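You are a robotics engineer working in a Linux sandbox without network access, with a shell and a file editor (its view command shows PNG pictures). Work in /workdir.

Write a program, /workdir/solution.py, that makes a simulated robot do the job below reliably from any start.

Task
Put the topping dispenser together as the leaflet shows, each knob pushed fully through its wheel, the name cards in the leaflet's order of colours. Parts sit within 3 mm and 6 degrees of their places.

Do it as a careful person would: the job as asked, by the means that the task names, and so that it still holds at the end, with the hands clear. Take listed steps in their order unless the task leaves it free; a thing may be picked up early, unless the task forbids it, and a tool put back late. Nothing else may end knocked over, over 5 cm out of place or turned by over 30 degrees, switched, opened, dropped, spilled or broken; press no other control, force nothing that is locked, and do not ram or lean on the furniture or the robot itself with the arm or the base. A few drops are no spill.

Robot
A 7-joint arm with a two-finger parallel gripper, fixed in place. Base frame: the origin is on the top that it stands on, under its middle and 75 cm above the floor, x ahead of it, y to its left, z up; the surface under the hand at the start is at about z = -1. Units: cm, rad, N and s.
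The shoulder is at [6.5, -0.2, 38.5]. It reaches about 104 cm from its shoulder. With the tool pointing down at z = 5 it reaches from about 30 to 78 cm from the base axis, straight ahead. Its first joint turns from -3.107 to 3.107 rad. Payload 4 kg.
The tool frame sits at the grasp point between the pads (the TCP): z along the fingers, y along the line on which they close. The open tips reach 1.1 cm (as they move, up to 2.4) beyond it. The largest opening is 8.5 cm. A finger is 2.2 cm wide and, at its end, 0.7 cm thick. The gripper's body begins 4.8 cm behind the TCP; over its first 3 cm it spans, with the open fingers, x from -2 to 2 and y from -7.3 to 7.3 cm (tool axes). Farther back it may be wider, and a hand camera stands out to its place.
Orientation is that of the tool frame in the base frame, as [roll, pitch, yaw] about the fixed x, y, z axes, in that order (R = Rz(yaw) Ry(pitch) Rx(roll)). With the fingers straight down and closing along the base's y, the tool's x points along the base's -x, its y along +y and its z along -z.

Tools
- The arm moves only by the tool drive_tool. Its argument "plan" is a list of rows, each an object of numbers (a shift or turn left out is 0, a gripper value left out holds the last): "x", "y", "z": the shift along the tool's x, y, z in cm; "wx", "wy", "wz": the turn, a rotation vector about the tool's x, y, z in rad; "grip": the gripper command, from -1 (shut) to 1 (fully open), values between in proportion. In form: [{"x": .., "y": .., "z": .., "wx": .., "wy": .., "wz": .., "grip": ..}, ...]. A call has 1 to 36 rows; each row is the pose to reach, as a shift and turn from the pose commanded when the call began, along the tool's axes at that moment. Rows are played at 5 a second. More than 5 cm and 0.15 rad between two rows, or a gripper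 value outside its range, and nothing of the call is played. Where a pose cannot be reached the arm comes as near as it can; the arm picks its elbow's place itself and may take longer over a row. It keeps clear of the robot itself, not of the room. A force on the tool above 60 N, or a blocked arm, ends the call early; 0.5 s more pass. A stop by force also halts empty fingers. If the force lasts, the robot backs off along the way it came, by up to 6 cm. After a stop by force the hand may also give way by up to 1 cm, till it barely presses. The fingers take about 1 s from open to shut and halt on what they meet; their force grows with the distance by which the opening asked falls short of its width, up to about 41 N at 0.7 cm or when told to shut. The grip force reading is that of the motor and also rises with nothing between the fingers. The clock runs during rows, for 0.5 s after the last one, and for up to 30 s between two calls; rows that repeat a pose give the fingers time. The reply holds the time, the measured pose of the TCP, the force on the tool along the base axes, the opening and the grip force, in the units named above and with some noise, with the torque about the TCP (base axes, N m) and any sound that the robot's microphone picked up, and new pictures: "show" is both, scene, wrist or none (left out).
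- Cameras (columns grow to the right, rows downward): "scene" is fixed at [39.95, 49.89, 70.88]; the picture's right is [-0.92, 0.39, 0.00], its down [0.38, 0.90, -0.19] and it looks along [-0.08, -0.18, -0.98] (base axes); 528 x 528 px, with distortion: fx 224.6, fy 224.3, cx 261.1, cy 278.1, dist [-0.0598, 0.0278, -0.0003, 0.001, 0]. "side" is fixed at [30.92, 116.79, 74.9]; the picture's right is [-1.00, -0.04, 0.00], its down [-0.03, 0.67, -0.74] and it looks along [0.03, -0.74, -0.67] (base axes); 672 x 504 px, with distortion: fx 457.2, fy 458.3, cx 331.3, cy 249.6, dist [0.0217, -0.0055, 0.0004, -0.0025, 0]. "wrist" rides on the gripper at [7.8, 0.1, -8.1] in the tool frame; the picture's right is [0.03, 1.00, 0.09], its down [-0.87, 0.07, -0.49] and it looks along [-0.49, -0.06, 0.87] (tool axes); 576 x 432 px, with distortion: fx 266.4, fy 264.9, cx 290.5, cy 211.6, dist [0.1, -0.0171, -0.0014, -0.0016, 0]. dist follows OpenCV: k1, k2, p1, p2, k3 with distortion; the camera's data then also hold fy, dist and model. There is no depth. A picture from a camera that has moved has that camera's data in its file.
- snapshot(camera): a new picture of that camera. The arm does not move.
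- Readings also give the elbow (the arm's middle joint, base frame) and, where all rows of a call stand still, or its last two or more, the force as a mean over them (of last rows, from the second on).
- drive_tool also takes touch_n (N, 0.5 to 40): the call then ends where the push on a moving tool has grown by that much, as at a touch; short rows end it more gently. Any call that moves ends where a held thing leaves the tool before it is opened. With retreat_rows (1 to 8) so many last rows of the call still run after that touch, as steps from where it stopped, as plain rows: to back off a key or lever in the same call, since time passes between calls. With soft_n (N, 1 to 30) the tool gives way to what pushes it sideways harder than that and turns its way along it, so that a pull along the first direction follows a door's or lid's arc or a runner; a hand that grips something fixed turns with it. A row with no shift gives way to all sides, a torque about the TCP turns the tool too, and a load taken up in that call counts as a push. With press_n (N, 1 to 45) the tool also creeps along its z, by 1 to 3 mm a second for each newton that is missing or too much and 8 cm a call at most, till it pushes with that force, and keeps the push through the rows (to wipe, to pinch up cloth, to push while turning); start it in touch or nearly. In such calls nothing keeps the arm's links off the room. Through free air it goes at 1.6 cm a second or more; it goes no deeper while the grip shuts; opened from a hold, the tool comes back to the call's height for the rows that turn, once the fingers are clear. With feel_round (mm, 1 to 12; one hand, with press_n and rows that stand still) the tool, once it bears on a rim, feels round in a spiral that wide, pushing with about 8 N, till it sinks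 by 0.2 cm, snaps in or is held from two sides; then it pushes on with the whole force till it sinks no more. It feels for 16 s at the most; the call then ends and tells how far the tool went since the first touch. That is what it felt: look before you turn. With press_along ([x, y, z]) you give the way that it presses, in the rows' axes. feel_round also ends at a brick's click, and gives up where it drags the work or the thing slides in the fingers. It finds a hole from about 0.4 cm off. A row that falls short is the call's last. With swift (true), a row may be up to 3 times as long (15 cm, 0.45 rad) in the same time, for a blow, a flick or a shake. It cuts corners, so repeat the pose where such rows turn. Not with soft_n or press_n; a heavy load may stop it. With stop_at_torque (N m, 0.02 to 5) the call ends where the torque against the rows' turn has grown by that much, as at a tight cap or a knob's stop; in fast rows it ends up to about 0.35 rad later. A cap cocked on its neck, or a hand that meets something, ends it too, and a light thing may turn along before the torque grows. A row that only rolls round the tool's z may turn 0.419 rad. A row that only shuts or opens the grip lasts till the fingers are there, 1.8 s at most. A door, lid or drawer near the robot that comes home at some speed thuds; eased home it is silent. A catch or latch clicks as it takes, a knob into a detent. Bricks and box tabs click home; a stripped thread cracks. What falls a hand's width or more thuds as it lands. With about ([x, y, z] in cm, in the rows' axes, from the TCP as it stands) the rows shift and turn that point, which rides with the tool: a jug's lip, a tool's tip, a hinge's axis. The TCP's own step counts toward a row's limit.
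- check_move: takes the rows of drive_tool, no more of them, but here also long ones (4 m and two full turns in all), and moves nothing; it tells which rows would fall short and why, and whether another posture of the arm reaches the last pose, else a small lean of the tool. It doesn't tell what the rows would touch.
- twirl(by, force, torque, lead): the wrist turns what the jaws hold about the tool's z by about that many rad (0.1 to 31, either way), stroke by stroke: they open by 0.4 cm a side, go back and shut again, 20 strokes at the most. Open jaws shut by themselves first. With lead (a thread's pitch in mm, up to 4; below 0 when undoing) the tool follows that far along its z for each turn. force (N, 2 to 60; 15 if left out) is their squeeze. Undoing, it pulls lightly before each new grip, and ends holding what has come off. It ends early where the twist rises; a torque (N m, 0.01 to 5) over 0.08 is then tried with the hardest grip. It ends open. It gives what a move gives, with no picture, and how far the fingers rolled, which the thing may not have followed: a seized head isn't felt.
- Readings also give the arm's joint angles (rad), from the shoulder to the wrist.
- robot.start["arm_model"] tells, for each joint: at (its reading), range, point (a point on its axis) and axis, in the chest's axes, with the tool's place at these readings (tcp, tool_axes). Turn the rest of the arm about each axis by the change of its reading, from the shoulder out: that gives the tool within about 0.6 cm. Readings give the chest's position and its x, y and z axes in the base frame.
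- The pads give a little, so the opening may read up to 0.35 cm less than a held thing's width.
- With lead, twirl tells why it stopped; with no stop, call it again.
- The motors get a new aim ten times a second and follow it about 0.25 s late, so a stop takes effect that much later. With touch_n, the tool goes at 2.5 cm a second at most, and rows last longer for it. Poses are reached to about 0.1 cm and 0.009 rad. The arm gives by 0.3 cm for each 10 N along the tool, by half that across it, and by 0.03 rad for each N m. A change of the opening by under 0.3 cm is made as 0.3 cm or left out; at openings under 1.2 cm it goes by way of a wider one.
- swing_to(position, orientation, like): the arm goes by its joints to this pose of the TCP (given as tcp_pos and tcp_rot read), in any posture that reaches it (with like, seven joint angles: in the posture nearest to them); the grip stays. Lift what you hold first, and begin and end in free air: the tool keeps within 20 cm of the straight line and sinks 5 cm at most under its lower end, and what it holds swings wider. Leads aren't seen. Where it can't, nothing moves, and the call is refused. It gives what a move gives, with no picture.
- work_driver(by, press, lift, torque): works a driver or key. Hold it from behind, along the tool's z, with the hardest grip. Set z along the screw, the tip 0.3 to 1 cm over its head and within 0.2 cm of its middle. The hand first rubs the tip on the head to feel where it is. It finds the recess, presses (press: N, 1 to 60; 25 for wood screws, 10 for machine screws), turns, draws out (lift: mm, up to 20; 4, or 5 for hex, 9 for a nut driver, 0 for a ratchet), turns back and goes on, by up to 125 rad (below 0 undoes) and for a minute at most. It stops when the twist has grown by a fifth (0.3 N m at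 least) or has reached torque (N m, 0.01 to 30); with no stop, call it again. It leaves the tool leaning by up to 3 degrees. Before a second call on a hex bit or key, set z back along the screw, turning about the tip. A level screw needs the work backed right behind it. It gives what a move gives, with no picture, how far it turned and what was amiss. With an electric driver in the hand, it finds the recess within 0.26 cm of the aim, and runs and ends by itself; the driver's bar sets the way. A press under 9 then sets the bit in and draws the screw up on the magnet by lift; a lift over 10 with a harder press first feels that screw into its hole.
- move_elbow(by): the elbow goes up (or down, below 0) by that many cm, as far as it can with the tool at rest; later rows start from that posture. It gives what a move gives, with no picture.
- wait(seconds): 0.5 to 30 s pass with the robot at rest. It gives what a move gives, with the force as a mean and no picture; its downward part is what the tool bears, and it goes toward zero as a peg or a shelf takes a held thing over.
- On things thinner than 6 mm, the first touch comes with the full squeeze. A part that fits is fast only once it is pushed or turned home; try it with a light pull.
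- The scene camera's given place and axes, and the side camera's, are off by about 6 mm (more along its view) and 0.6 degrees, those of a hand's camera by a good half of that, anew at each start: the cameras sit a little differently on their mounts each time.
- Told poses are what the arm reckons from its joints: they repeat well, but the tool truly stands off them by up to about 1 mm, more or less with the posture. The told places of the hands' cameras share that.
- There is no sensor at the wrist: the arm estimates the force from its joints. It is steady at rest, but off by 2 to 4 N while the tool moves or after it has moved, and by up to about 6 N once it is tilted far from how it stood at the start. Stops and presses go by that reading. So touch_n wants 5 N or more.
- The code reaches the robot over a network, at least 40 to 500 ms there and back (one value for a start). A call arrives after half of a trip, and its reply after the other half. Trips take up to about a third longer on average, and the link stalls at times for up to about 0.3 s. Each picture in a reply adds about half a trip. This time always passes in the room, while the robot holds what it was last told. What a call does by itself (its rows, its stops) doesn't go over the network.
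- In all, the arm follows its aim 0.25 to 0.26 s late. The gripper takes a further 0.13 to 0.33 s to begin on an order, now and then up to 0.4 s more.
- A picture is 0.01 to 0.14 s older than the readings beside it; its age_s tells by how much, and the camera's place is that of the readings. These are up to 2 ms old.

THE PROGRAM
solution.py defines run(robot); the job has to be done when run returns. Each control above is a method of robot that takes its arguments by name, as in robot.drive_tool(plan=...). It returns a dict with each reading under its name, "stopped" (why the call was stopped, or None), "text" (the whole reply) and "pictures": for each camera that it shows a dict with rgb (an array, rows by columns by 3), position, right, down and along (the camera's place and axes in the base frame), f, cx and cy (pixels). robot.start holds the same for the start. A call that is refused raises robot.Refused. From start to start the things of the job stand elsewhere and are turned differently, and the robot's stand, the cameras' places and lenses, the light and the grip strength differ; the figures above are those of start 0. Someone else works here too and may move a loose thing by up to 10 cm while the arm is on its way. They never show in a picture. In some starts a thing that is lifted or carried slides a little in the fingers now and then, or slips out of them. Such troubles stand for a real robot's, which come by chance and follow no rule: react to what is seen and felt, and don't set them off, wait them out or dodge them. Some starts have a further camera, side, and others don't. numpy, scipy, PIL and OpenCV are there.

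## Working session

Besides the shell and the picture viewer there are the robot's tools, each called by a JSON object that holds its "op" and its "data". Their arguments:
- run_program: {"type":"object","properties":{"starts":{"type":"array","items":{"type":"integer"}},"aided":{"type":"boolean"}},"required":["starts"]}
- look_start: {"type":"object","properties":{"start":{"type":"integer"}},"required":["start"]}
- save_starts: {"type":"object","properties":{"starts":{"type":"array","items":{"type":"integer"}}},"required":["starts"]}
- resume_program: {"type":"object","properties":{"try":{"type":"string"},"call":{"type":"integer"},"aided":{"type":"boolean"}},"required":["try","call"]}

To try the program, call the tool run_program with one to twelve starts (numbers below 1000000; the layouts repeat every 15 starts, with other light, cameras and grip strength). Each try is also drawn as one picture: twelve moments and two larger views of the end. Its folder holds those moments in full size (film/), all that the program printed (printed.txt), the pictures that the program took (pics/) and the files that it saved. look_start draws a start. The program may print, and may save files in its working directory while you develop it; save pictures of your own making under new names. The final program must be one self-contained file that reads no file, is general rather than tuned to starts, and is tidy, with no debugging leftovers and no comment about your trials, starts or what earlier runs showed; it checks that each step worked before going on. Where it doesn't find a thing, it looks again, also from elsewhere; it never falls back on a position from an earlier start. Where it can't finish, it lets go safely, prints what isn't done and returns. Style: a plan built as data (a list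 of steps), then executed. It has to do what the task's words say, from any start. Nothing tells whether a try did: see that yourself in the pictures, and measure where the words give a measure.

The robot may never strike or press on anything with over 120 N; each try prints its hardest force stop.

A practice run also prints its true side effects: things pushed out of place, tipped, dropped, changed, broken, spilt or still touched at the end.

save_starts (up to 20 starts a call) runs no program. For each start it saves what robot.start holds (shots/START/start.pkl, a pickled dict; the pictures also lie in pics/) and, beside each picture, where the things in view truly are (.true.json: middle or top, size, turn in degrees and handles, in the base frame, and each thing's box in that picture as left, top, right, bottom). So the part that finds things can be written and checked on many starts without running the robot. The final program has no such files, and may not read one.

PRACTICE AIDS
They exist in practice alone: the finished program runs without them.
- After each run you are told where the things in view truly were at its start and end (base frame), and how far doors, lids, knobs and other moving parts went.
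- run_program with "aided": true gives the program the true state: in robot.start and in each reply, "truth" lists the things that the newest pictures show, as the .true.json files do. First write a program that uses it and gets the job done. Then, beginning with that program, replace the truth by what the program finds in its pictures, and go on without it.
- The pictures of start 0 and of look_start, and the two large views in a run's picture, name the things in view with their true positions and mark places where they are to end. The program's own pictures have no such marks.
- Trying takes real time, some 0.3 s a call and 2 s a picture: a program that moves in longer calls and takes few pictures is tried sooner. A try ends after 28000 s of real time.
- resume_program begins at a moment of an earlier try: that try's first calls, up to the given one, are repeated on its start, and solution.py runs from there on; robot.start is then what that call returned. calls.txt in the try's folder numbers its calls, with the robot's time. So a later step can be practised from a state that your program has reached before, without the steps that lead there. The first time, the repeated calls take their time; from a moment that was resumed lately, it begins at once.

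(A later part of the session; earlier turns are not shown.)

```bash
        return self.on_tray(kind) + self.anywhere(kind, **self.fallen(kind))

    def search(self, kinds, where):
        """Searches the views for the missing things of some kinds. True if none is missing then."""
        for kind in kinds:
            for region in where(kind):
                if self.bench.missing(kind):
                    self.bench.search(kind, self.views, region, self.bench.missing(kind))
        return not any(map(self.bench.missing, kinds))

    def find(self, kinds, where):
        """Searches, and takes more views from elsewhere while things are missing."""
        for direction in ((0.3, 0.4, -1), (-0.3, -0.3, -1)):
            if self.search(kinds, where):
                return True
            self.overlook(25, 36, direction)
        return self.search(kinds, where)

'''+s[b:]
open('src/i_survey.py','w').write(s)
E
cat > src/j_choice.py <<'E'

# ----------------------------------------------------------------------------------------------
# Choosing a part, a grasp and a way round to put it
# ----------------------------------------------------------------------------------------------

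HOVER, LIFT, STANDOFF = 7.0, 2.5, 3.0


@dataclass(eq=False)
class Target:
    pose: np.ndarray  # where a part is let go
    way_out: np.ndarray  # from there to where it is just free
    final: bool = True  # False on the table

    def offset(self, standoff):
        return self.way_out + standoff * unit(self.way_out)


@dataclass
class Transfer:
    part: Part
    grasp: Grasp
    target: Target
    twin: np.ndarray
    cost: float


def backed(tool, cm=HOVER):
    return tool @ shift(z=-cm)


def release_opening(width):
    return max(width + 0.7, 1.3)


def effort(tool, offset):
    """How awkward it is to be at a pose, to back off from it and to move from it by an offset."""
    if tilt(tool) > 62 * DEG:
        return math.inf
    return 3 * tilt(tool) ** 2 + max(strain(joints_for(pose)) for pose in (tool, backed(tool), moved(tool, offset)))


def crowding(tool, offset, opening, room):
    """How near the hand comes to things meanwhile."""
    gap = 0.8
    for pose in (tool, *(backed(tool, cm) for cm in (1, 2.5, 4.5, HOVER)), moved(tool, offset / 2), moved(tool, offset)):
        gap = room.hand_gap(pose, opening, gap)
        if gap < 0.08:
            return math.inf
    return 2 * (0.8 - gap) ** 2


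class Chooser:
    """Weighs the ways to move one of some like parts."""

    def __init__(self, bench, parts):
        self.bench, self.parts, self.kind = bench, parts, parts[0].kind
        self.rooms, self.crowdings = {part: bench.room(part) for part in parts}, {}
        self.takes = [(grasp, part, effort(part.place @ grasp.pose, LIFT * Z)) for grasp in self.kind.grasps
                      for part in parts]
        self.takes = [take for take in self.takes if take[2] < math.inf]

    def crowding(self, part, tool, offset, opening):
        key = part, (tool.round(3) + 0.0).tobytes(), opening
        if key not in self.crowdings:
            self.crowdings[key] = crowding(tool, offset, opening, self.rooms[part])
        return self.crowdings[key]

    def options(self, target):
        twists = (-self.kind.twist, self.kind.twist) if self.kind.twist and target.final else (0,)
        for grasp, takes in itertools.groupby(self.takes, key=lambda take: take[0]):
            if not (grasp.cost and target.final):
                puts = [(twin, max(effort(target.pose @ turn(Y, twist) @ twin @ grasp.pose, target.offset(STANDOFF))
                                   for twist in twists)) for twin in self.kind.twins]
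                for (_, part, take), (twin, put) in itertools.product(takes, puts):
                    if put < math.inf:
                        turning = 0.5 * apart(part.place, target.pose @ twin)[1]
                        yield Transfer(part, grasp, target, twin, grasp.cost + take + put + turning)

    def transfer(self, target):
        """The easiest way to bring a part to a target in one grasp, or None."""
        best = None
        for option in sorted(self.options(target), key=lambda option: option.cost):
            if best and option.cost > best.cost:
                break
            part, grasp = option.part, option.grasp
            take, put = part.place @ grasp.pose, target.pose @ option.twin @ grasp.pose
            if self.kind.twist and target.final:
                put = moved(put, unit(target.way_out))  # at the very end a finger may graze the chute
            option.cost += self.crowding(part, take, LIFT * Z, grasp.opening)
            if option.cost < math.inf:
                option.cost += (self.crowding(part, put, target.offset(STANDOFF), release_opening(grasp.width))
                                + 0.03 * np.abs(joints_for(take) - joints_for(put)).max())
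            if option.cost < (best.cost if best else math.inf):
                best = option
        return best

    def detour(self, target):
        """A way to lay a part on the table so that it can go to a target from there, or at least lies better."""
        for rest in self.kind.rests:
            for stop in itertools.islice(table_places(self.bench, self.kind, rest), 48):
                if rest is not self.kind.rests[0] or Chooser(self.bench, [Part(self.kind, stop.pose)]).transfer(target):
                    transfer = self.transfer(stop)
                    if transfer:
                        return transfer
        raise Trouble("no grasp brings it there")


def table_places(bench, kind, attitude):
    """Free places on the table for a part in an attitude, the handiest first."""
    room, attitude = bench.room(), lying(kind.shape, attitude)[0]
    attitude = moved(attitude, -apply(attitude, kind.shape.middle) * (1, 1, 0))
    spots = [frame((*spot, bench.table)) for spot in bench.spots]
    for spot in sorted(spots, key=lambda spot: abs(math.hypot(*spot[:2, 3]) - 50) - 4 * room.gap(
            moved(spot @ attitude, 6 * Z), kind.hull, 6)):
        for yaw in (0, 45, -45, 90, -90, 135, -135, 180):
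            pose = spot @ turn(Z, heading(bench.stand.pose) + yaw * DEG) @ attitude
            if Room(bench.parts, -math.inf).gap(pose, kind.hull) > 1:
                yield Target(pose, 0.3 * Z, final=False)
E
cat > src/k_job.py <<'E'

# ----------------------------------------------------------------------------------------------
# Fitting one part
# ----------------------------------------------------------------------------------------------

@dataclass(frozen=True)
class Step:
    kind: Kind
    bay: int
    needs: tuple = ()  # the kinds that have to be in its bay before it

    def __str__(self):
        return f"{self.kind.name} ({('middle', 'right', 'left')[self.bay]})"


PROBES = sorted(itertools.product((0, 1, -1, 2, -2), (0, 1, -1)), key=lambda probe: probe[0] ** 2 + 2 * probe[1] ** 2)
STROKES = np.tile([1, 2, 3, 2, 1, 0, -1, -2, -3, -2, -1, 0], 2) / 3


class Fitter:
    def __init__(self, hand):
        self.hand, self.arm, self.bench = hand, hand.arm, hand.bench

    def advance(self, step):
        """Does the next thing that a step needs. True once its part is seen in its place."""
        kind, part = step.kind, self.bench.fitted(step.kind, step.bay)
        if part is None:
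            if not self.bench.loose(kind):
                raise Trouble("it wasn't found")
            chooser = Chooser(self.bench, self.bench.loose(kind))
            transfer = chooser.transfer(self.target(step)) or chooser.detour(self.target(step))
            part = transfer.part
            self.grip(part, transfer.grasp)
            self.lift()
            if not transfer.target.final:
                self.lay_down(transfer.target.pose @ transfer.twin)
                return False
            self.bring(step, transfer.twin)
            (self.work_in if kind.twist else self.insert)(step, transfer.twin)
            self.let_go(step)
        elif kind.twist:
            self.push_on(step, part)
        if kind.pushes:
            self.push_home(step, part)
        if self.sits(step, part):
            return True
        if not (kind.twist or kind.pushes):
            self.release(part)
        raise Trouble("it doesn't sit in its place")

    def target(self, step):
        seat = self.bench.seat(step.kind, step.bay)
        return Target(seat @ frame(step.kind.short), seat[:3, :3] @ step.kind.way_in)

    def tool_for(self, step, twin, standoff=None):
        """The tool pose that has the held part at its target, or free of its host by a standoff."""
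        target = self.target(step)
        offset = 0 if standoff is None else target.offset(standoff)
        return moved(target.pose @ twin @ inverse(self.hand.held.pose), offset)

    @staticmethod
    def release(part):
        part.ride(None)
        part.bay = None

    # Seeing

    def see_held(self, view):
        """Finds how the held part sits between the fingers: much as before, or slid."""
        part, before, outcomes = self.hand.held, self.hand.held.pose, []
        sinking = unit(-view.riders[0].pose[2, :3] * (1, 0, 1))
        for slide, cm, degrees in ((0, 0.015, 2), (0.2, 0.3, 4), (0.7, 0.3, 4), (0.3, 0.3, 14)):
            part.pose = moved(before, slide * sinking)
            belief = Belief(part, (0.12, 0.03, cm), (0.4, degrees, 0.4), shift(z=1))
            seek([view], belief, self.bench.parts, 24 if slide else 10)
            outcomes.append((fit([(view, part)], [belief], self.bench.parts) - 0.06 * bool(slide), part.pose))
            if outcomes[0][0] > 0.55 and apart(inverse(before), inverse(outcomes[0][1]))[0] < 0.1:
                break
        agreement, part.pose = max(outcomes, key=lambda outcome: outcome[0])
        if agreement < 0.3:
            part.pose = before
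            raise Trouble("it can't be made out between the fingers")
        return agreement

    def see_stand(self, views):
        bench, stand, before = self.bench, self.bench.stand, self.bench.stand.pose
        stand.pose = frame((*before[:2, 3], bench.table)) @ turn(Z, heading(before))
        belief = Belief(stand, (0.2, 0.2, 0.01), (0.05, 0.05, 0.7))
        seek(views, belief, bench.parts)
        agreement = fit([(view, stand) for view in views], [belief], bench.parts)
        if agreement < 0.35:
            stand.pose = before
            if sum(len(Outline(view, stand, bench.parts).points) for view in views) > 100:
                raise Trouble("the stand isn't where it was")
        return agreement

    def see_host(self, views, step):
        """Finds the stand, and the part on it that takes the step's."""
        agreement, host = self.see_stand(views), self.bench.host(step.kind, step.bay)
        if host is not self.bench.stand:
            belief = Belief(host, (0.1, 0.1, 0.01), (0.15, 0.15, 1.5))
            seek(views, belief, self.bench.parts, 8)
            agreement = fit([(view, host) for view in views], [belief], self.bench.parts)
            if agreement < self.bench.SURE:
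                host.pose = belief.pose
        return agreement

    def see_both(self, step):
        view = self.hand.look()
        self.see_held(view)
        return self.see_host([view], step)

    def measure(self, step, part, views):
        """How well a part that was put in shows, and its shift and turn off its seat."""
        self.see_host(views, step)
        kind, seat, start, outcomes = step.kind, self.bench.seat(step.kind, step.bay), part.pose, []
        way_out = self.bench.stand.pose[:3, :3].T @ unit(self.target(step).way_out)
        for short, cm, degrees in ((0, 0.08, 1), (0.4, 0.25, 4), (1.0, 0.3, 5)):
            part.pose = moved(start, short * way_out)
            belief = Belief(part, (cm, cm, cm / 2), degrees, part.pose @ frame(part.shape.middle))
            seek(views, belief, self.bench.parts)
            outcomes.append((fit([(view, part) for view in views], [belief], self.bench.parts) - 0.06 * bool(short), part.pose))
        agreement, part.pose = max(outcomes, key=lambda outcome: outcome[0])
        return agreement, min((difference(seat, part.place @ twin) for twin in kind.twins),
                              key=lambda off: np.linalg.norm(off[3:]))

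    def sits(self, step, part):
        """Whether a part is seen in its place; in doubt it is looked at from more sides."""
        views, poses, start = [self.hand.look()], [self.arm.pose], part.pose
        way_out = unit(np.array(step.kind.way_in, float))
        while True:
            agreement, off = self.measure(step, part, views)
            leaning = np.linalg.norm(off[3:] * (1, step.kind not in (WHEEL, KNOB), 1))
            if agreement > 0.4 and off[:3] @ way_out < 0.22 and np.linalg.norm(off[:3]) < 0.35 and leaning < 4.5 * DEG:
                return True
            if len(views) > 2:
                return False
            part.pose = start
            views.append(self.hand.look_at(part.middle, 22, unlike(poses, self.bench.stand.pose[:3, :3] @ (0, 1, -1))))
            poses.append(self.arm.pose)

    # Taking and letting go

    def grip(self, part, grasp):
        arm, hand, bench = self.arm, self.hand, self.bench
        arm.set_opening(grasp.opening)
        planned = part.place @ grasp.pose
        hand.go(backed(planned))
        agreement = bench.settle(part, [hand.look()], 0.015)
        tool = part.place @ grasp.pose
        cm, rad = apart(planned, tool)
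        bench.parts.remove(part)
        if agreement < bench.SURE or cm > 0.7 or rad > 0.15:
            raise Trouble("it isn't where it was")
        if arm.follow([backed(tool, HOVER - 1.5), tool], touch_n=9):
            arm.close_on(grasp.width, part.kind.squeeze)
        if not arm.holding:
            self.withdraw(grasp.opening)
            raise Trouble("the fingers didn't close on it")
        part.pose, hand.held = inverse(nudged(grasp.pose, difference(tool, arm.pose) * (1, 0, 1, 0, 1, 0))), part

    def lift(self):
        self.arm.follow([moved(self.arm.aim, LIFT * Z)], 0.8, rest=1)
        self.see_held(self.hand.look())

    def withdraw(self, opening):
        self.arm.set_opening(opening)
        self.arm.follow([backed(self.arm.aim, cm) for cm in (1, 2.5, HOVER)], 2.5, rest=1)

    def let_go(self, step=None):
        """Leaves the held part where it is: on the table, or as the part of a step."""
        part, self.hand.held = self.hand.held, None
        part.pose, part.on = self.arm.pose @ part.pose, None
        self.bench.parts.append(part)
        if step:
            part.ride(self.bench.stand)
            part.bay = step.bay
        self.withdraw(self.arm.opening + 0.35 if step and step.kind.twist else release_opening(self.arm.opening))

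    def lay_down(self, pose):
        tool = pose @ inverse(self.hand.held.pose)
        self.hand.go(moved(tool, STANDOFF * Z))
        with contextlib.suppress(Trouble):
            self.see_held(self.hand.look())
        tool = pose @ inverse(self.hand.held.pose)
        self.arm.follow([moved(tool, Z), tool], 0.4, touch_n=8)
        self.let_go()

    def put_aside(self):
        """Lays the held part on a free place of the table, the usual way up if that can be done."""
        part, room = self.hand.held, self.bench.room()
        for rest in part.kind.rests:
            for target in table_places(self.bench, part.kind, rest):
                for twin in sorted(part.kind.twins, key=lambda twin: tilt(rest @ twin @ inverse(part.pose))):
                    tool, offset = target.pose @ twin @ inverse(part.pose), target.offset(STANDOFF)
                    if effort(tool, offset) < math.inf and crowding(tool, offset, self.arm.opening + 1, room) < math.inf:
                        return self.lay_down(target.pose @ twin)
        raise Trouble("there is no place to lay it down")

    # Putting in

    def bring(self, step, twin):
        """Carries the held part to just before its place, and lines it up there by sight."""
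        hand, arm = self.hand, self.arm
        hand.go(self.tool_for(step, twin, STANDOFF), lambda: self.see_stand([hand.look()]))
        for _ in range(3):
            self.see_both(step)
            tool = self.tool_for(step, twin, step.kind.standoff)
            cm, rad = apart(arm.pose, tool)
            if cm < 0.15 and rad < 0.02:
                break
            if effort(tool, 0) == math.inf or self.bench.room().hand_gap(tool, arm.opening) < -0.1:
                raise Trouble("it has slid too far in the fingers")
            arm.follow([self.tool_for(step, twin, STANDOFF), tool], rest=1, touch_n=9)

    def insert(self, step, twin):
        """Leads the part in; where it meets a rim, it looks again and tries a little to one side."""
        arm, inward = self.arm, -unit(self.target(step).way_out)
        aside = unit(np.cross(inward, arm.pose[:3, 0]))
        for probe in 1.3 * step.kind.play * np.array(PROBES) @ (np.cross(inward, aside), aside):
            entry, end = (moved(self.tool_for(step, twin, standoff), probe) for standoff in (0.4, None))
            arm.follow([entry], 1, rest=1)
            arm.follow([end], 0.2, touch_n=8)
            if apart(arm.pose, end)[0] < 0.3:
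                return
            arm.follow([entry, self.tool_for(step, twin, step.kind.standoff)], 0.5, rest=1)
            self.see_both(step)
        raise Trouble("it didn't go in")

    def work_in(self, step, twin):
        """Sets a knob's tip into the hole, sees that the chute hasn't given way to it, and drives it home."""
        for _ in range(3):
            before = self.target(step).pose
            self.arm.follow([self.tool_for(step, twin, -0.45)], 0.15, rest=1)
            if self.see_both(step) > self.bench.SURE and apart(before, self.target(step).pose)[0] < 0.2:
                return self.drive_home(step, twin)
            self.arm.follow([self.tool_for(step, twin, 0.8)], 0.15, rest=1)
            self.see_both(step)
            self.arm.follow([self.tool_for(step, twin, 0.5)], rest=1)
        raise Trouble("its tip didn't find the hole")

    def drive_home(self, step, twin):
        """Pushes a knob through its tight holes, turning it to and fro so that a light push is enough.

        The arm's give tells the push. The knob bears down in proportion, or the push would tip the chute.
        """
        def tool(depth, angle, down=0.0):
            return seat @ shift(0, depth, -down) @ turn(Y, angle) @ grasp

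        def reached():
            return difference(seat, self.arm.pose @ inverse(grasp))[1]

        seat, grasp = self.bench.seat(KNOB, step.bay), twin @ inverse(self.hand.held.pose)
        depth, give, stalls = reached(), 0.0, 0
        while stalls < 6:
            most = 0.6 + 0.06 * stalls + clamp(-depth, 0, 0.25)
            aims = depth + np.linspace(give, min(give + 0.5, most), len(STROKES))
            self.arm.follow([tool(aim, stroke * KNOB.twist, 0.05 + 0.45 * give) for aim, stroke in zip(aims, STROKES)])
            gain, depth = reached() - depth, reached()
            give = aims[-1] - depth
            self.note_push(depth, give)
            stalls += gain < 0.06
            if depth > 0.6 or gain < 0.06 and give > 0.45 and depth > -0.05:
                break
        self.line_up_wheel(step, lambda angle: tool(depth + 0.05, angle))

    def note_push(self, depth, give):
        pass

    def line_up_wheel(self, step, tool):
        """Turns the held knob till two vanes of its wheel stand equally high again."""
        wheel, angle = self.bench.fitted(WHEEL, step.bay), 0.0
        for _ in range(4):
            self.arm.follow([tool(angle)], 0.2, rest=1)
            view = self.hand.look()
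            with contextlib.suppress(Trouble):
                self.see_host([view], step)
            seat = self.bench.seat(WHEEL, step.bay)
            wheel.pose = inverse(self.bench.stand.pose) @ seat
            belief = Belief(wheel, (0.02, 0.1, 0.02), (0.5, 10, 0.5))
            seek([view], belief, self.bench.parts, 20)
            agreement = fit([(view, wheel)], [belief], self.bench.parts)
            off = difference(seat, wheel.place)[4]
            self.note_push(agreement, off / DEG)
            if agreement < self.bench.SURE or abs(off) < 2.5 * DEG:
                break
            angle = clamp(angle - off, -KNOB.twist, KNOB.twist)
        self.arm.follow([tool(angle - clamp(angle, -4 * DEG, 4 * DEG))])

    def push_on(self, step, knob):
        """Takes hold of a knob that is part way in, and drives it further."""
        self.release(knob)
        target = Target(knob.place, self.target(step).way_out)
        transfer = Chooser(self.bench, [knob]).transfer(target)
        if transfer is None:
            raise Trouble("it can't be taken hold of again")
        twin = min(KNOB.twins, key=lambda twin: apart(self.target(step).pose @ twin, knob.place)[1])
        self.grip(knob, transfer.grasp)
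        self.drive_home(step, twin)
        self.let_go(step)

    def push_home(self, step, part):
        """Pushes a part the rest of the way with the shut fingers."""
        arm, room, seat = self.arm, self.bench.room(part), self.bench.seat(step.kind, step.bay)
        arm.set_opening(0)
        back = seat[:3, 1] * (step.kind.short[1] - 1.0)
        poke = min(step.kind.pushes, key=lambda poke: effort(seat @ poke, back) + crowding(seat @ poke, back, 0, room)
                   + 0.05 * np.abs(joints_for(seat @ poke) - arm.joints).max())
        self.hand.go(backed(moved(seat @ poke, back), 3))
        self.see_stand([self.hand.look()])
        seat = self.bench.seat(step.kind, step.bay)
        arm.follow([moved(seat @ poke, back)], touch_n=9)
        arm.follow([seat @ shift(y=0.08) @ poke], 0.25, touch_n=9)
        part.pose = inverse(self.bench.stand.pose) @ seat @ shift(y=difference(seat, arm.pose @ inverse(poke))[1])
        clear = moved(arm.pose, -seat[:3, 1])
        arm.follow([clear, backed(clear, 5)], 2.5, rest=1)
E
cat > src/l_run.py <<'E'

# ----------------------------------------------------------------------------------------------
# The job
# ----------------------------------------------------------------------------------------------

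TRIES = 8


def make_plan(colours):
    """The leaflet's steps, in its order."""
    stack = (CHUTE, WHEEL, KNOB, HOPPER, LID)
    return ([Step(CATCHER, 0)] + [Step(kind, bay, stack[:k]) for k, kind in enumerate(stack) for bay in BAYS]
            + [Step(CARDS[colour], bay) for bay, colour in zip(BAYS, colours)])


class Job:
    def __init__(self, robot):
        self.bench = Bench()
        self.hand = Hand(robot, self.bench)
        self.survey, self.fitter = Survey(self.hand), Fitter(self.hand)

    def carry_out(self, step):
        """Works at a step till it is seen to be done. Returns None, or why it isn't."""
        if not all(self.bench.fitted(kind, step.bay) for kind in step.needs):
            return "an earlier part is missing"
        reason = "it couldn't be taken the right way"
        for _ in range(TRIES):
            try:
                self.empty_hand()
                if self.fitter.advance(step):
                    return None
            except Trouble as trouble:
                reason = str(trouble)
                self.recover()
                if not (self.bench.loose(step.kind) or self.bench.fitted(step.kind, step.bay) or self.hand.held):
                    break
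        return reason

    def empty_hand(self):
        if self.hand.arm.holding:
            self.fitter.put_aside()
        self.hand.held = None

    def recover(self):
        """Frees the hand and sees how things stand where the trouble was."""
        spot = self.hand.arm.pose[:3, 3]
        for _ in range(2):
            with contextlib.suppress(Trouble):
                self.empty_hand()
                return self.survey.look_again(spot)

    def finish(self):
        """Leaves the hand empty and high above everything."""
        with contextlib.suppress(Trouble):
            self.empty_hand()
            pose = self.hand.arm.pose
            self.hand.go(within_reach(moved(pose, Z * max(36 - pose[2, 3], 0))))


def run(robot):
    job = Job(robot)
    try:
        job.survey.take_stock()
        plan = make_plan(job.survey.read_colours())
    except Trouble as trouble:
        plan = []
        print(f"Nothing is done: {trouble}.")
    for step in plan:
        reason = job.carry_out(step)
        if reason:
            print(f"Not done: {step}: {reason}.")
    job.finish()
E
python - <<'E'
import sys; sys.path.insert(0,'/workdir/dev')
from ed import sub
sub('h_hand.py','''def unlike(earlier):
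    """Dislikes poses by how like they are to one of some earlier ones."""
    return lambda pose: -min((np.linalg.norm(pose[2, :3] - other[2, :3]) + 0.5 * np.linalg.norm(pose[:2, 0] - other[:2, 0])
                              + np.linalg.norm(pose[:2, 2] - other[:2, 2]) for other in earlier), default=0)
''','''def unlike(earlier, direction=(0, 0, 0)):
    """Dislikes poses by how like they are to one of some earlier ones, and by how far they look off a direction."""
    def contrast(pose, other):
        change = pose - other
        return np.linalg.norm(change[2, :3]) + 0.5 * np.linalg.norm(change[:2, 0]) + np.linalg.norm(change[:2, 2])

    return lambda pose: 3 * along(direction)(pose) - min((contrast(pose, other) for other in earlier), default=0)
''')
s=open('/workdir/dev/harness.py').read()
a,b=s.index("def instrument"),s.index("def scene_at")
s=s[:a]+'''def instrument(r):
    def wrap(cls,m,after):
        f=getattr(cls,m)
        def g(self,*a,**k):
            post=after(self,*a)
            try: out=f(self,*a,**k)
            except Trouble as t:
                if not getattr(t,'said',0):
                    r.say('TROUBLE in',m,str(t)); t.said=1
                if m=='advance': print(f'[{r.n}] {a[0]}: {t}')
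                raise
            if callable(post): post(out)
            return out
        setattr(cls,m,g)
    def keep():
        if os.path.exists(f'mine/{r.n:03d}.png'): save_state(r.hand,f'{r.n:03d}')
    def held(s,v,*a):
        p=s.hand.held.pose
        return lambda o:(r.say('  held',o and round(o,2),fmt(difference(inverse(s.hand.held.pose),inverse(p)))),keep())
    def stand(s,v):
        a=s.bench.stand.pose
        return lambda o:(r.say('  stand',round(o,2),fmt(difference(a,s.bench.stand.pose))),keep())
    def host(s,v,step):
        h=s.bench.host(step.kind,step.bay); b=h.pose
        if h is not s.bench.stand: return lambda o:(r.say('  host',round(o,2),fmt(difference(b,h.pose))),keep())
    def settle(s,part,views,*a):
        p=part.pose
        if part in s.parts: return lambda o:(r.say('  settle',part.kind.name,round(o,2),fmt(difference(p,part.pose))),keep())
    wrap(Fitter,'see_held',held); wrap(Fitter,'see_host',host); wrap(Fitter,'see_stand',stand); wrap(Bench,'settle',settle)
    wrap(Fitter,'measure',lambda s,step,*a:lambda o:(r.say('  measure',step,round(o[0],2),fmt(o[1])),keep()))
    wrap(Fitter,'grip',lambda s,p,g:r.say(' take',p.kind.name,p.place[:3,3].round(1),'tilt',round(tilt(p.place@g.pose)/DEG),'w',g.width))
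    def ins(s,step,twin,*a):
        tool=s.tool_for(step,twin); r.say(' insert tilt',round(tilt(tool)/DEG),tool[:3,3].round(2)); seat=s.bench.seat(step.kind,step.bay); n=r.n
        return lambda o:r.say(' inserted',step,'probes',(r.n-n+2)//4,((s.arm.pose[:3,3]-tool[:3,3])@seat[:3,:3]).round(2))
    wrap(Fitter,'insert',ins); wrap(Fitter,'lay_down',lambda s,p:r.say(' lay_down',p[:3,3].round(1)))
    wrap(Fitter,'note_push',lambda s,a,b:r.say(f'  push {a:.2f} {b:.2f}',np.round(np.array(s.arm.reply['force'])@s.bench.stand.pose[:3,:3],0)))
    wrap(Bench,'search',lambda s,k,*a:lambda o:r.say(' search',k.name,[(p.middle.round(0).tolist(),np.round(getattr(p,'merit',0),2).tolist()) for p in o],f'cpu {time.process_time():.0f}'))
    for c,m in ((Hand,'go'),(Hand,'look_at'),(Fitter,'advance'),(Fitter,'put_aside')): wrap(c,m,lambda *a:None)
    wrap(Survey,'look_again',lambda s,p:(r.say(' look_again',p.round(1)),save_state(s.hand,f'again{r.n}',n=r.n,colours=r.colours)))
    wrap(Survey,'read_colours',lambda s:lambda o:(setattr(r,'colours',o),r.say(o)))
    def step(s,st):
        k=make_plan(r.colours).index(st); r.say('STEP',k,st,time.strftime('%H:%M:%S')); save_state(s.hand,f'step{k}',colours=r.colours,n=r.n)
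    wrap(Job,'carry_out',step); wrap(Job,'finish',lambda s:(r.say('FINISH'),save_state(s.hand,'step19',colours=r.colours,n=r.n)))
    wrap(Hand,'look',lambda s:lambda o:(setattr(r,'hand',s),keep()))
def job_from(h):
    j=Job.__new__(Job); j.bench,j.hand,j.survey,j.fitter=h.bench,h,Survey(h),Fitter(h); return j
'''+s[b:]
s=s.replace("table=B.table,cam=","table=B.table,spots=B.spots,cam=").replace("B.table=S['table']","B.table=S['table']; B.spots=S.get('spots',[])").replace("h.arm.grip=S['grip'];","h.arm.grip=S['grip']; h.arm.holding=False;").replace("    return h,S\n","    h.arm.holding=bool(h.held)\n    return h,S\n")
open('/workdir/dev/harness.py','w').write(s)
E
cat > dev/mk.py <<'E'
"""mk.py [kinds to skip,..|survey] : instrumented full run"""
import sys
skip=sys.argv[1].split(',') if len(sys.argv)>1 else []
open('/workdir/solution.py','w').write(f'''import sys
sys.path.insert(0,'/workdir/dev')
from harness import *
def run(robot):
  r=Proxy(robot); r.colours=None; instrument(r); skip={skip}; f=Job.carry_out
  if skip: Job.carry_out=lambda s,st: None if st.kind.name.split()[-1] in skip else f(s,st)
  if 'knob' in skip:
    mp=lib.make_plan; import harness
    lib.make_plan=harness.make_plan=lambda c:[Step(s.kind,s.bay,s.needs[:2]) for s in mp(c)]
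  if 'survey' in skip: lib.make_plan=lambda c:[]
  try: lib.run(r)
  except Exception as e:
    r.say(traceback.format_exc()); print(repr(e))
''')
E
cat > dev/res.py <<'E'
import sys,pickle
run,k=sys.argv[1],int(sys.argv[2]); end=int(sys.argv[3]) if len(sys.argv)>3 else 99; tag=sys.argv[4] if len(sys.argv)>4 else f'step{k}'
n=pickle.load(open(f'/workdir/runs/{run}/mine/{tag}.pkl','rb'))['n']; print('call',n)
open('/workdir/solution.py','w').write(f'''import sys
sys.path.insert(0,'/workdir/dev')
from harness import *
def run(robot):
  r=Proxy(robot,{n}); h,S=load_state('/workdir/runs/{run}/mine/{tag}.pkl',r); r.hand=h; instrument(r); j=job_from(h); r.colours=S['colours']
  try:
    if {'again' in tag}: j.recover()
    for step in make_plan(r.colours)[{k}:{end}]:
        why=j.carry_out(step)
        if why: print('NOT DONE',step,why)
    j.finish()
  except Exception as e:
    r.say(traceback.format_exc()); print(repr(e))
''')
E
python dev/mk.py survey; cd dev; python -c "
import time; t=time.time()
from harness import *
print(time.time()-t)
h,S=load_state('/workdir/runs/013_start12/mine/step5.pkl'); h0,_=load_state('/workdir/runs/013_start12/mine/step0.pkl')
h.bench.spots=[p.pose[:2,3] for p in h0.bench.parts if p.kind in ON_TABLE[1:]]
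F=Fitter(h); c=Chooser(h.bench,h.bench.loose(WHEEL)); T=F.target(Step(WHEEL,0)); print(c.transfer(T),time.time()-t); d=c.detour(T); print(d.part.middle,d.target.pose[:3,3],d.cost,d.grasp.width,time.time()-t)
"
```

```text
0.49066877365112305
Transfer(part=<lib.Part object at 0x7fdf46c42e50>, grasp=Grasp(pose=array([[ 0.   ,  1.   ,  0.   ,  0.   ],
       [ 1.   ,  0.   ,  0.   ,  0.   ],
       [ 0.   ,  0.   , -1.   ,  3.669],
       [ 0.   ,  0.   ,  0.   ,  1.   ]]), width=2.45, opening=4.0, cost=0.0), target=Target(pose=array([[ 0.765, -0.644, -0.001, 35.47 ],
       [ 0.644,  0.765, -0.003,  4.741],
       [ 0.003,  0.001,  1.   , 11.658],
       [ 0.   ,  0.   ,  0.   ,  1.   ]]), way_out=array([-0.005, -0.009,  3.6  ]), final=True), twin=array([[1., 0., 0., 0.],
       [0., 1., 0., 0.],
       [0., 0., 1., 0.],
       [0., 0., 0., 1.]]), cost=np.float64(0.7980233207761445)) 0.595301628112793
[45.711 26.386  1.645] [55.068 -9.479  1.581] 0.19462760040978577 2.45 0.7392747402191162
```

```bash
cd /workdir && ls -la . src dev && wc -l src/*.py && ls runs 2>/dev/null | tail -5
```

```text
.:
total 40
drwxr-xr-x  9 agent agent 4096 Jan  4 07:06 .
drwxr-xr-x 22 root  root  4096 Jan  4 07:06 ..
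drwxr-xr-x  3 agent agent 4096 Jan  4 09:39 dev
drwxr-xr-x  2 agent agent 4096 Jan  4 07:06 pics
drwxr-xr-x 47 agent agent 4096 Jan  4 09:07 runs
drwxr-xr-x 36 agent agent 4096 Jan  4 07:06 shots
-rw-r--r--  1 agent agent  550 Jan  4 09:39 solution.py
drwxr-xr-x  2 agent agent 4096 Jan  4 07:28 src
drwxr-xr-x  3 agent agent 4096 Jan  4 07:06 start0
drwxr-xr-x  2 agent agent 4096 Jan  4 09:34 v

dev:
total 172
drwxr-xr-x 3 agent agent 4096 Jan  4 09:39 .
drwxr-xr-x 9 agent agent 4096 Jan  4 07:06 ..
drwxr-xr-x 2 agent agent 4096 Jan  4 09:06 __pycache__
-rw-r--r-- 1 agent agent 1682 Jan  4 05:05 ba.py
-rw-r--r-- 1 agent agent  195 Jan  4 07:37 ed.py
-rw-r--r-- 1 agent agent  470 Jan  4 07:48 full.py
-rw-r--r-- 1 agent agent 2960 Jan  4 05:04 geo.py
-rw-r--r-- 1 agent agent 5726 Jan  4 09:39 harness.py
-rw-r--r-- 1 agent agent 1680 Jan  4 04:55 kin.py
-rw-r--r-- 1 agent agent 1727 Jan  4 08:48 kx.py
-rwxr-xr-x 1 agent agent  416 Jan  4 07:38 lg.sh
-rw-r--r-- 1 agent agent 6964 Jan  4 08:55 lib.py
-rw-r--r-- 1 agent agent  901 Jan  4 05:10 m1.py
-rw-r--r-- 1 agent agent 1296 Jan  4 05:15 m2.py
-rw-r--r-- 1 agent agent  856 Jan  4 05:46 m3.py
-rw-r--r-- 1 agent agent  896 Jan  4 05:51 m4.py
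-rw-r--r-- 1 agent agent  722 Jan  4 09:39 mk.py
-rw-r--r-- 1 agent agent  425 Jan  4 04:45 mont.py
-rw-r--r-- 1 agent agent 2139 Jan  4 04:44 mv.py
-rw-r--r-- 1 agent agent  768 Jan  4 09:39 res.py
-rw-r--r-- 1 agent agent 1909 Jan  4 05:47 t1.py
-rw-r--r-- 1 agent agent  443 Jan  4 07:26 t10.py
-rw-r--r-- 1 agent agent  615 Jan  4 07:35 t11.py
-rw-r--r-- 1 agent agent 1596 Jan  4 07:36 t12.py
-rw-r--r-- 1 agent agent  767 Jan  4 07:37 t13.py
-rw-r--r-- 1 agent agent  658 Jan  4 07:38 t14.py
-rw-r--r-- 1 agent agent  457 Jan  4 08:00 t15.py
-rw-r--r-- 1 agent agent 2134 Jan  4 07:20 t2.py
-rw-r--r-- 1 agent agent  815 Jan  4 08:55 t20.py
-rw-r--r-- 1 agent agent  812 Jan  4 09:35 t21.py
-rw-r--r-- 1 agent agent  690 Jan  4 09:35 t22.py
-rw-r--r-- 1 agent agent 1732 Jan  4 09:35 t23.py
-rw-r--r-- 1 agent agent 1418 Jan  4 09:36 t24.py
-rw-r--r-- 1 agent agent  563 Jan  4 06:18 t3.py
-rw-r--r-- 1 agent agent  199 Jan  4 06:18 t4.py
-rw-r--r-- 1 agent agent  387 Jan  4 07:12 t5.py
-rw-r--r-- 1 agent agent  664 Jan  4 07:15 t6.py
-rw-r--r-- 1 agent agent  863 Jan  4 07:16 t7.py
-rw-r--r-- 1 agent agent 1755 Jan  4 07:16 t8.py
-rw-r--r-- 1 agent agent 1762 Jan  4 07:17 t9.py
-rw-r--r-- 1 agent agent  176 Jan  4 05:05 x007.npy

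src:
total 124
drwxr-xr-x 2 agent agent  4096 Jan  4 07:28 .
drwxr-xr-x 9 agent agent  4096 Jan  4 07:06 ..
-rw-r--r-- 1 agent agent  2550 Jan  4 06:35 a_base.py
-rw-r--r-- 1 agent agent  5194 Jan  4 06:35 b_shape.py
-rw-r--r-- 1 agent agent  5908 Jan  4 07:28 c_parts.py
-rw-r--r-- 1 agent agent 16151 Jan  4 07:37 d_view.py
-rw-r--r-- 1 agent agent  7207 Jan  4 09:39 e_arm.py
-rw-r--r-- 1 agent agent  8403 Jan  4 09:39 f_kinds.py
-rw-r--r-- 1 agent agent  9031 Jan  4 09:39 g_bench.py
-rw-r--r-- 1 agent agent  5311 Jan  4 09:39 h_hand.py
-rw-r--r-- 1 agent agent  8306 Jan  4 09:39 i_survey.py
-rw-r--r-- 1 agent agent  5361 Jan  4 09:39 j_choice.py
-rw-r--r-- 1 agent agent 15602 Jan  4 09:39 k_job.py
-rw-r--r-- 1 agent agent  2523 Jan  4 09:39 l_run.py
  103 src/a_base.py
  109 src/b_shape.py
  116 src/c_parts.py
  290 src/d_view.py
  144 src/e_arm.py
  138 src/f_kinds.py
  174 src/g_bench.py
  104 src/h_hand.py
  160 src/i_survey.py
  119 src/j_choice.py
  316 src/k_job.py
   72 src/l_run.py
 1845 total
025_start7
026_start7
027_start7
028_start7
029_start7
```

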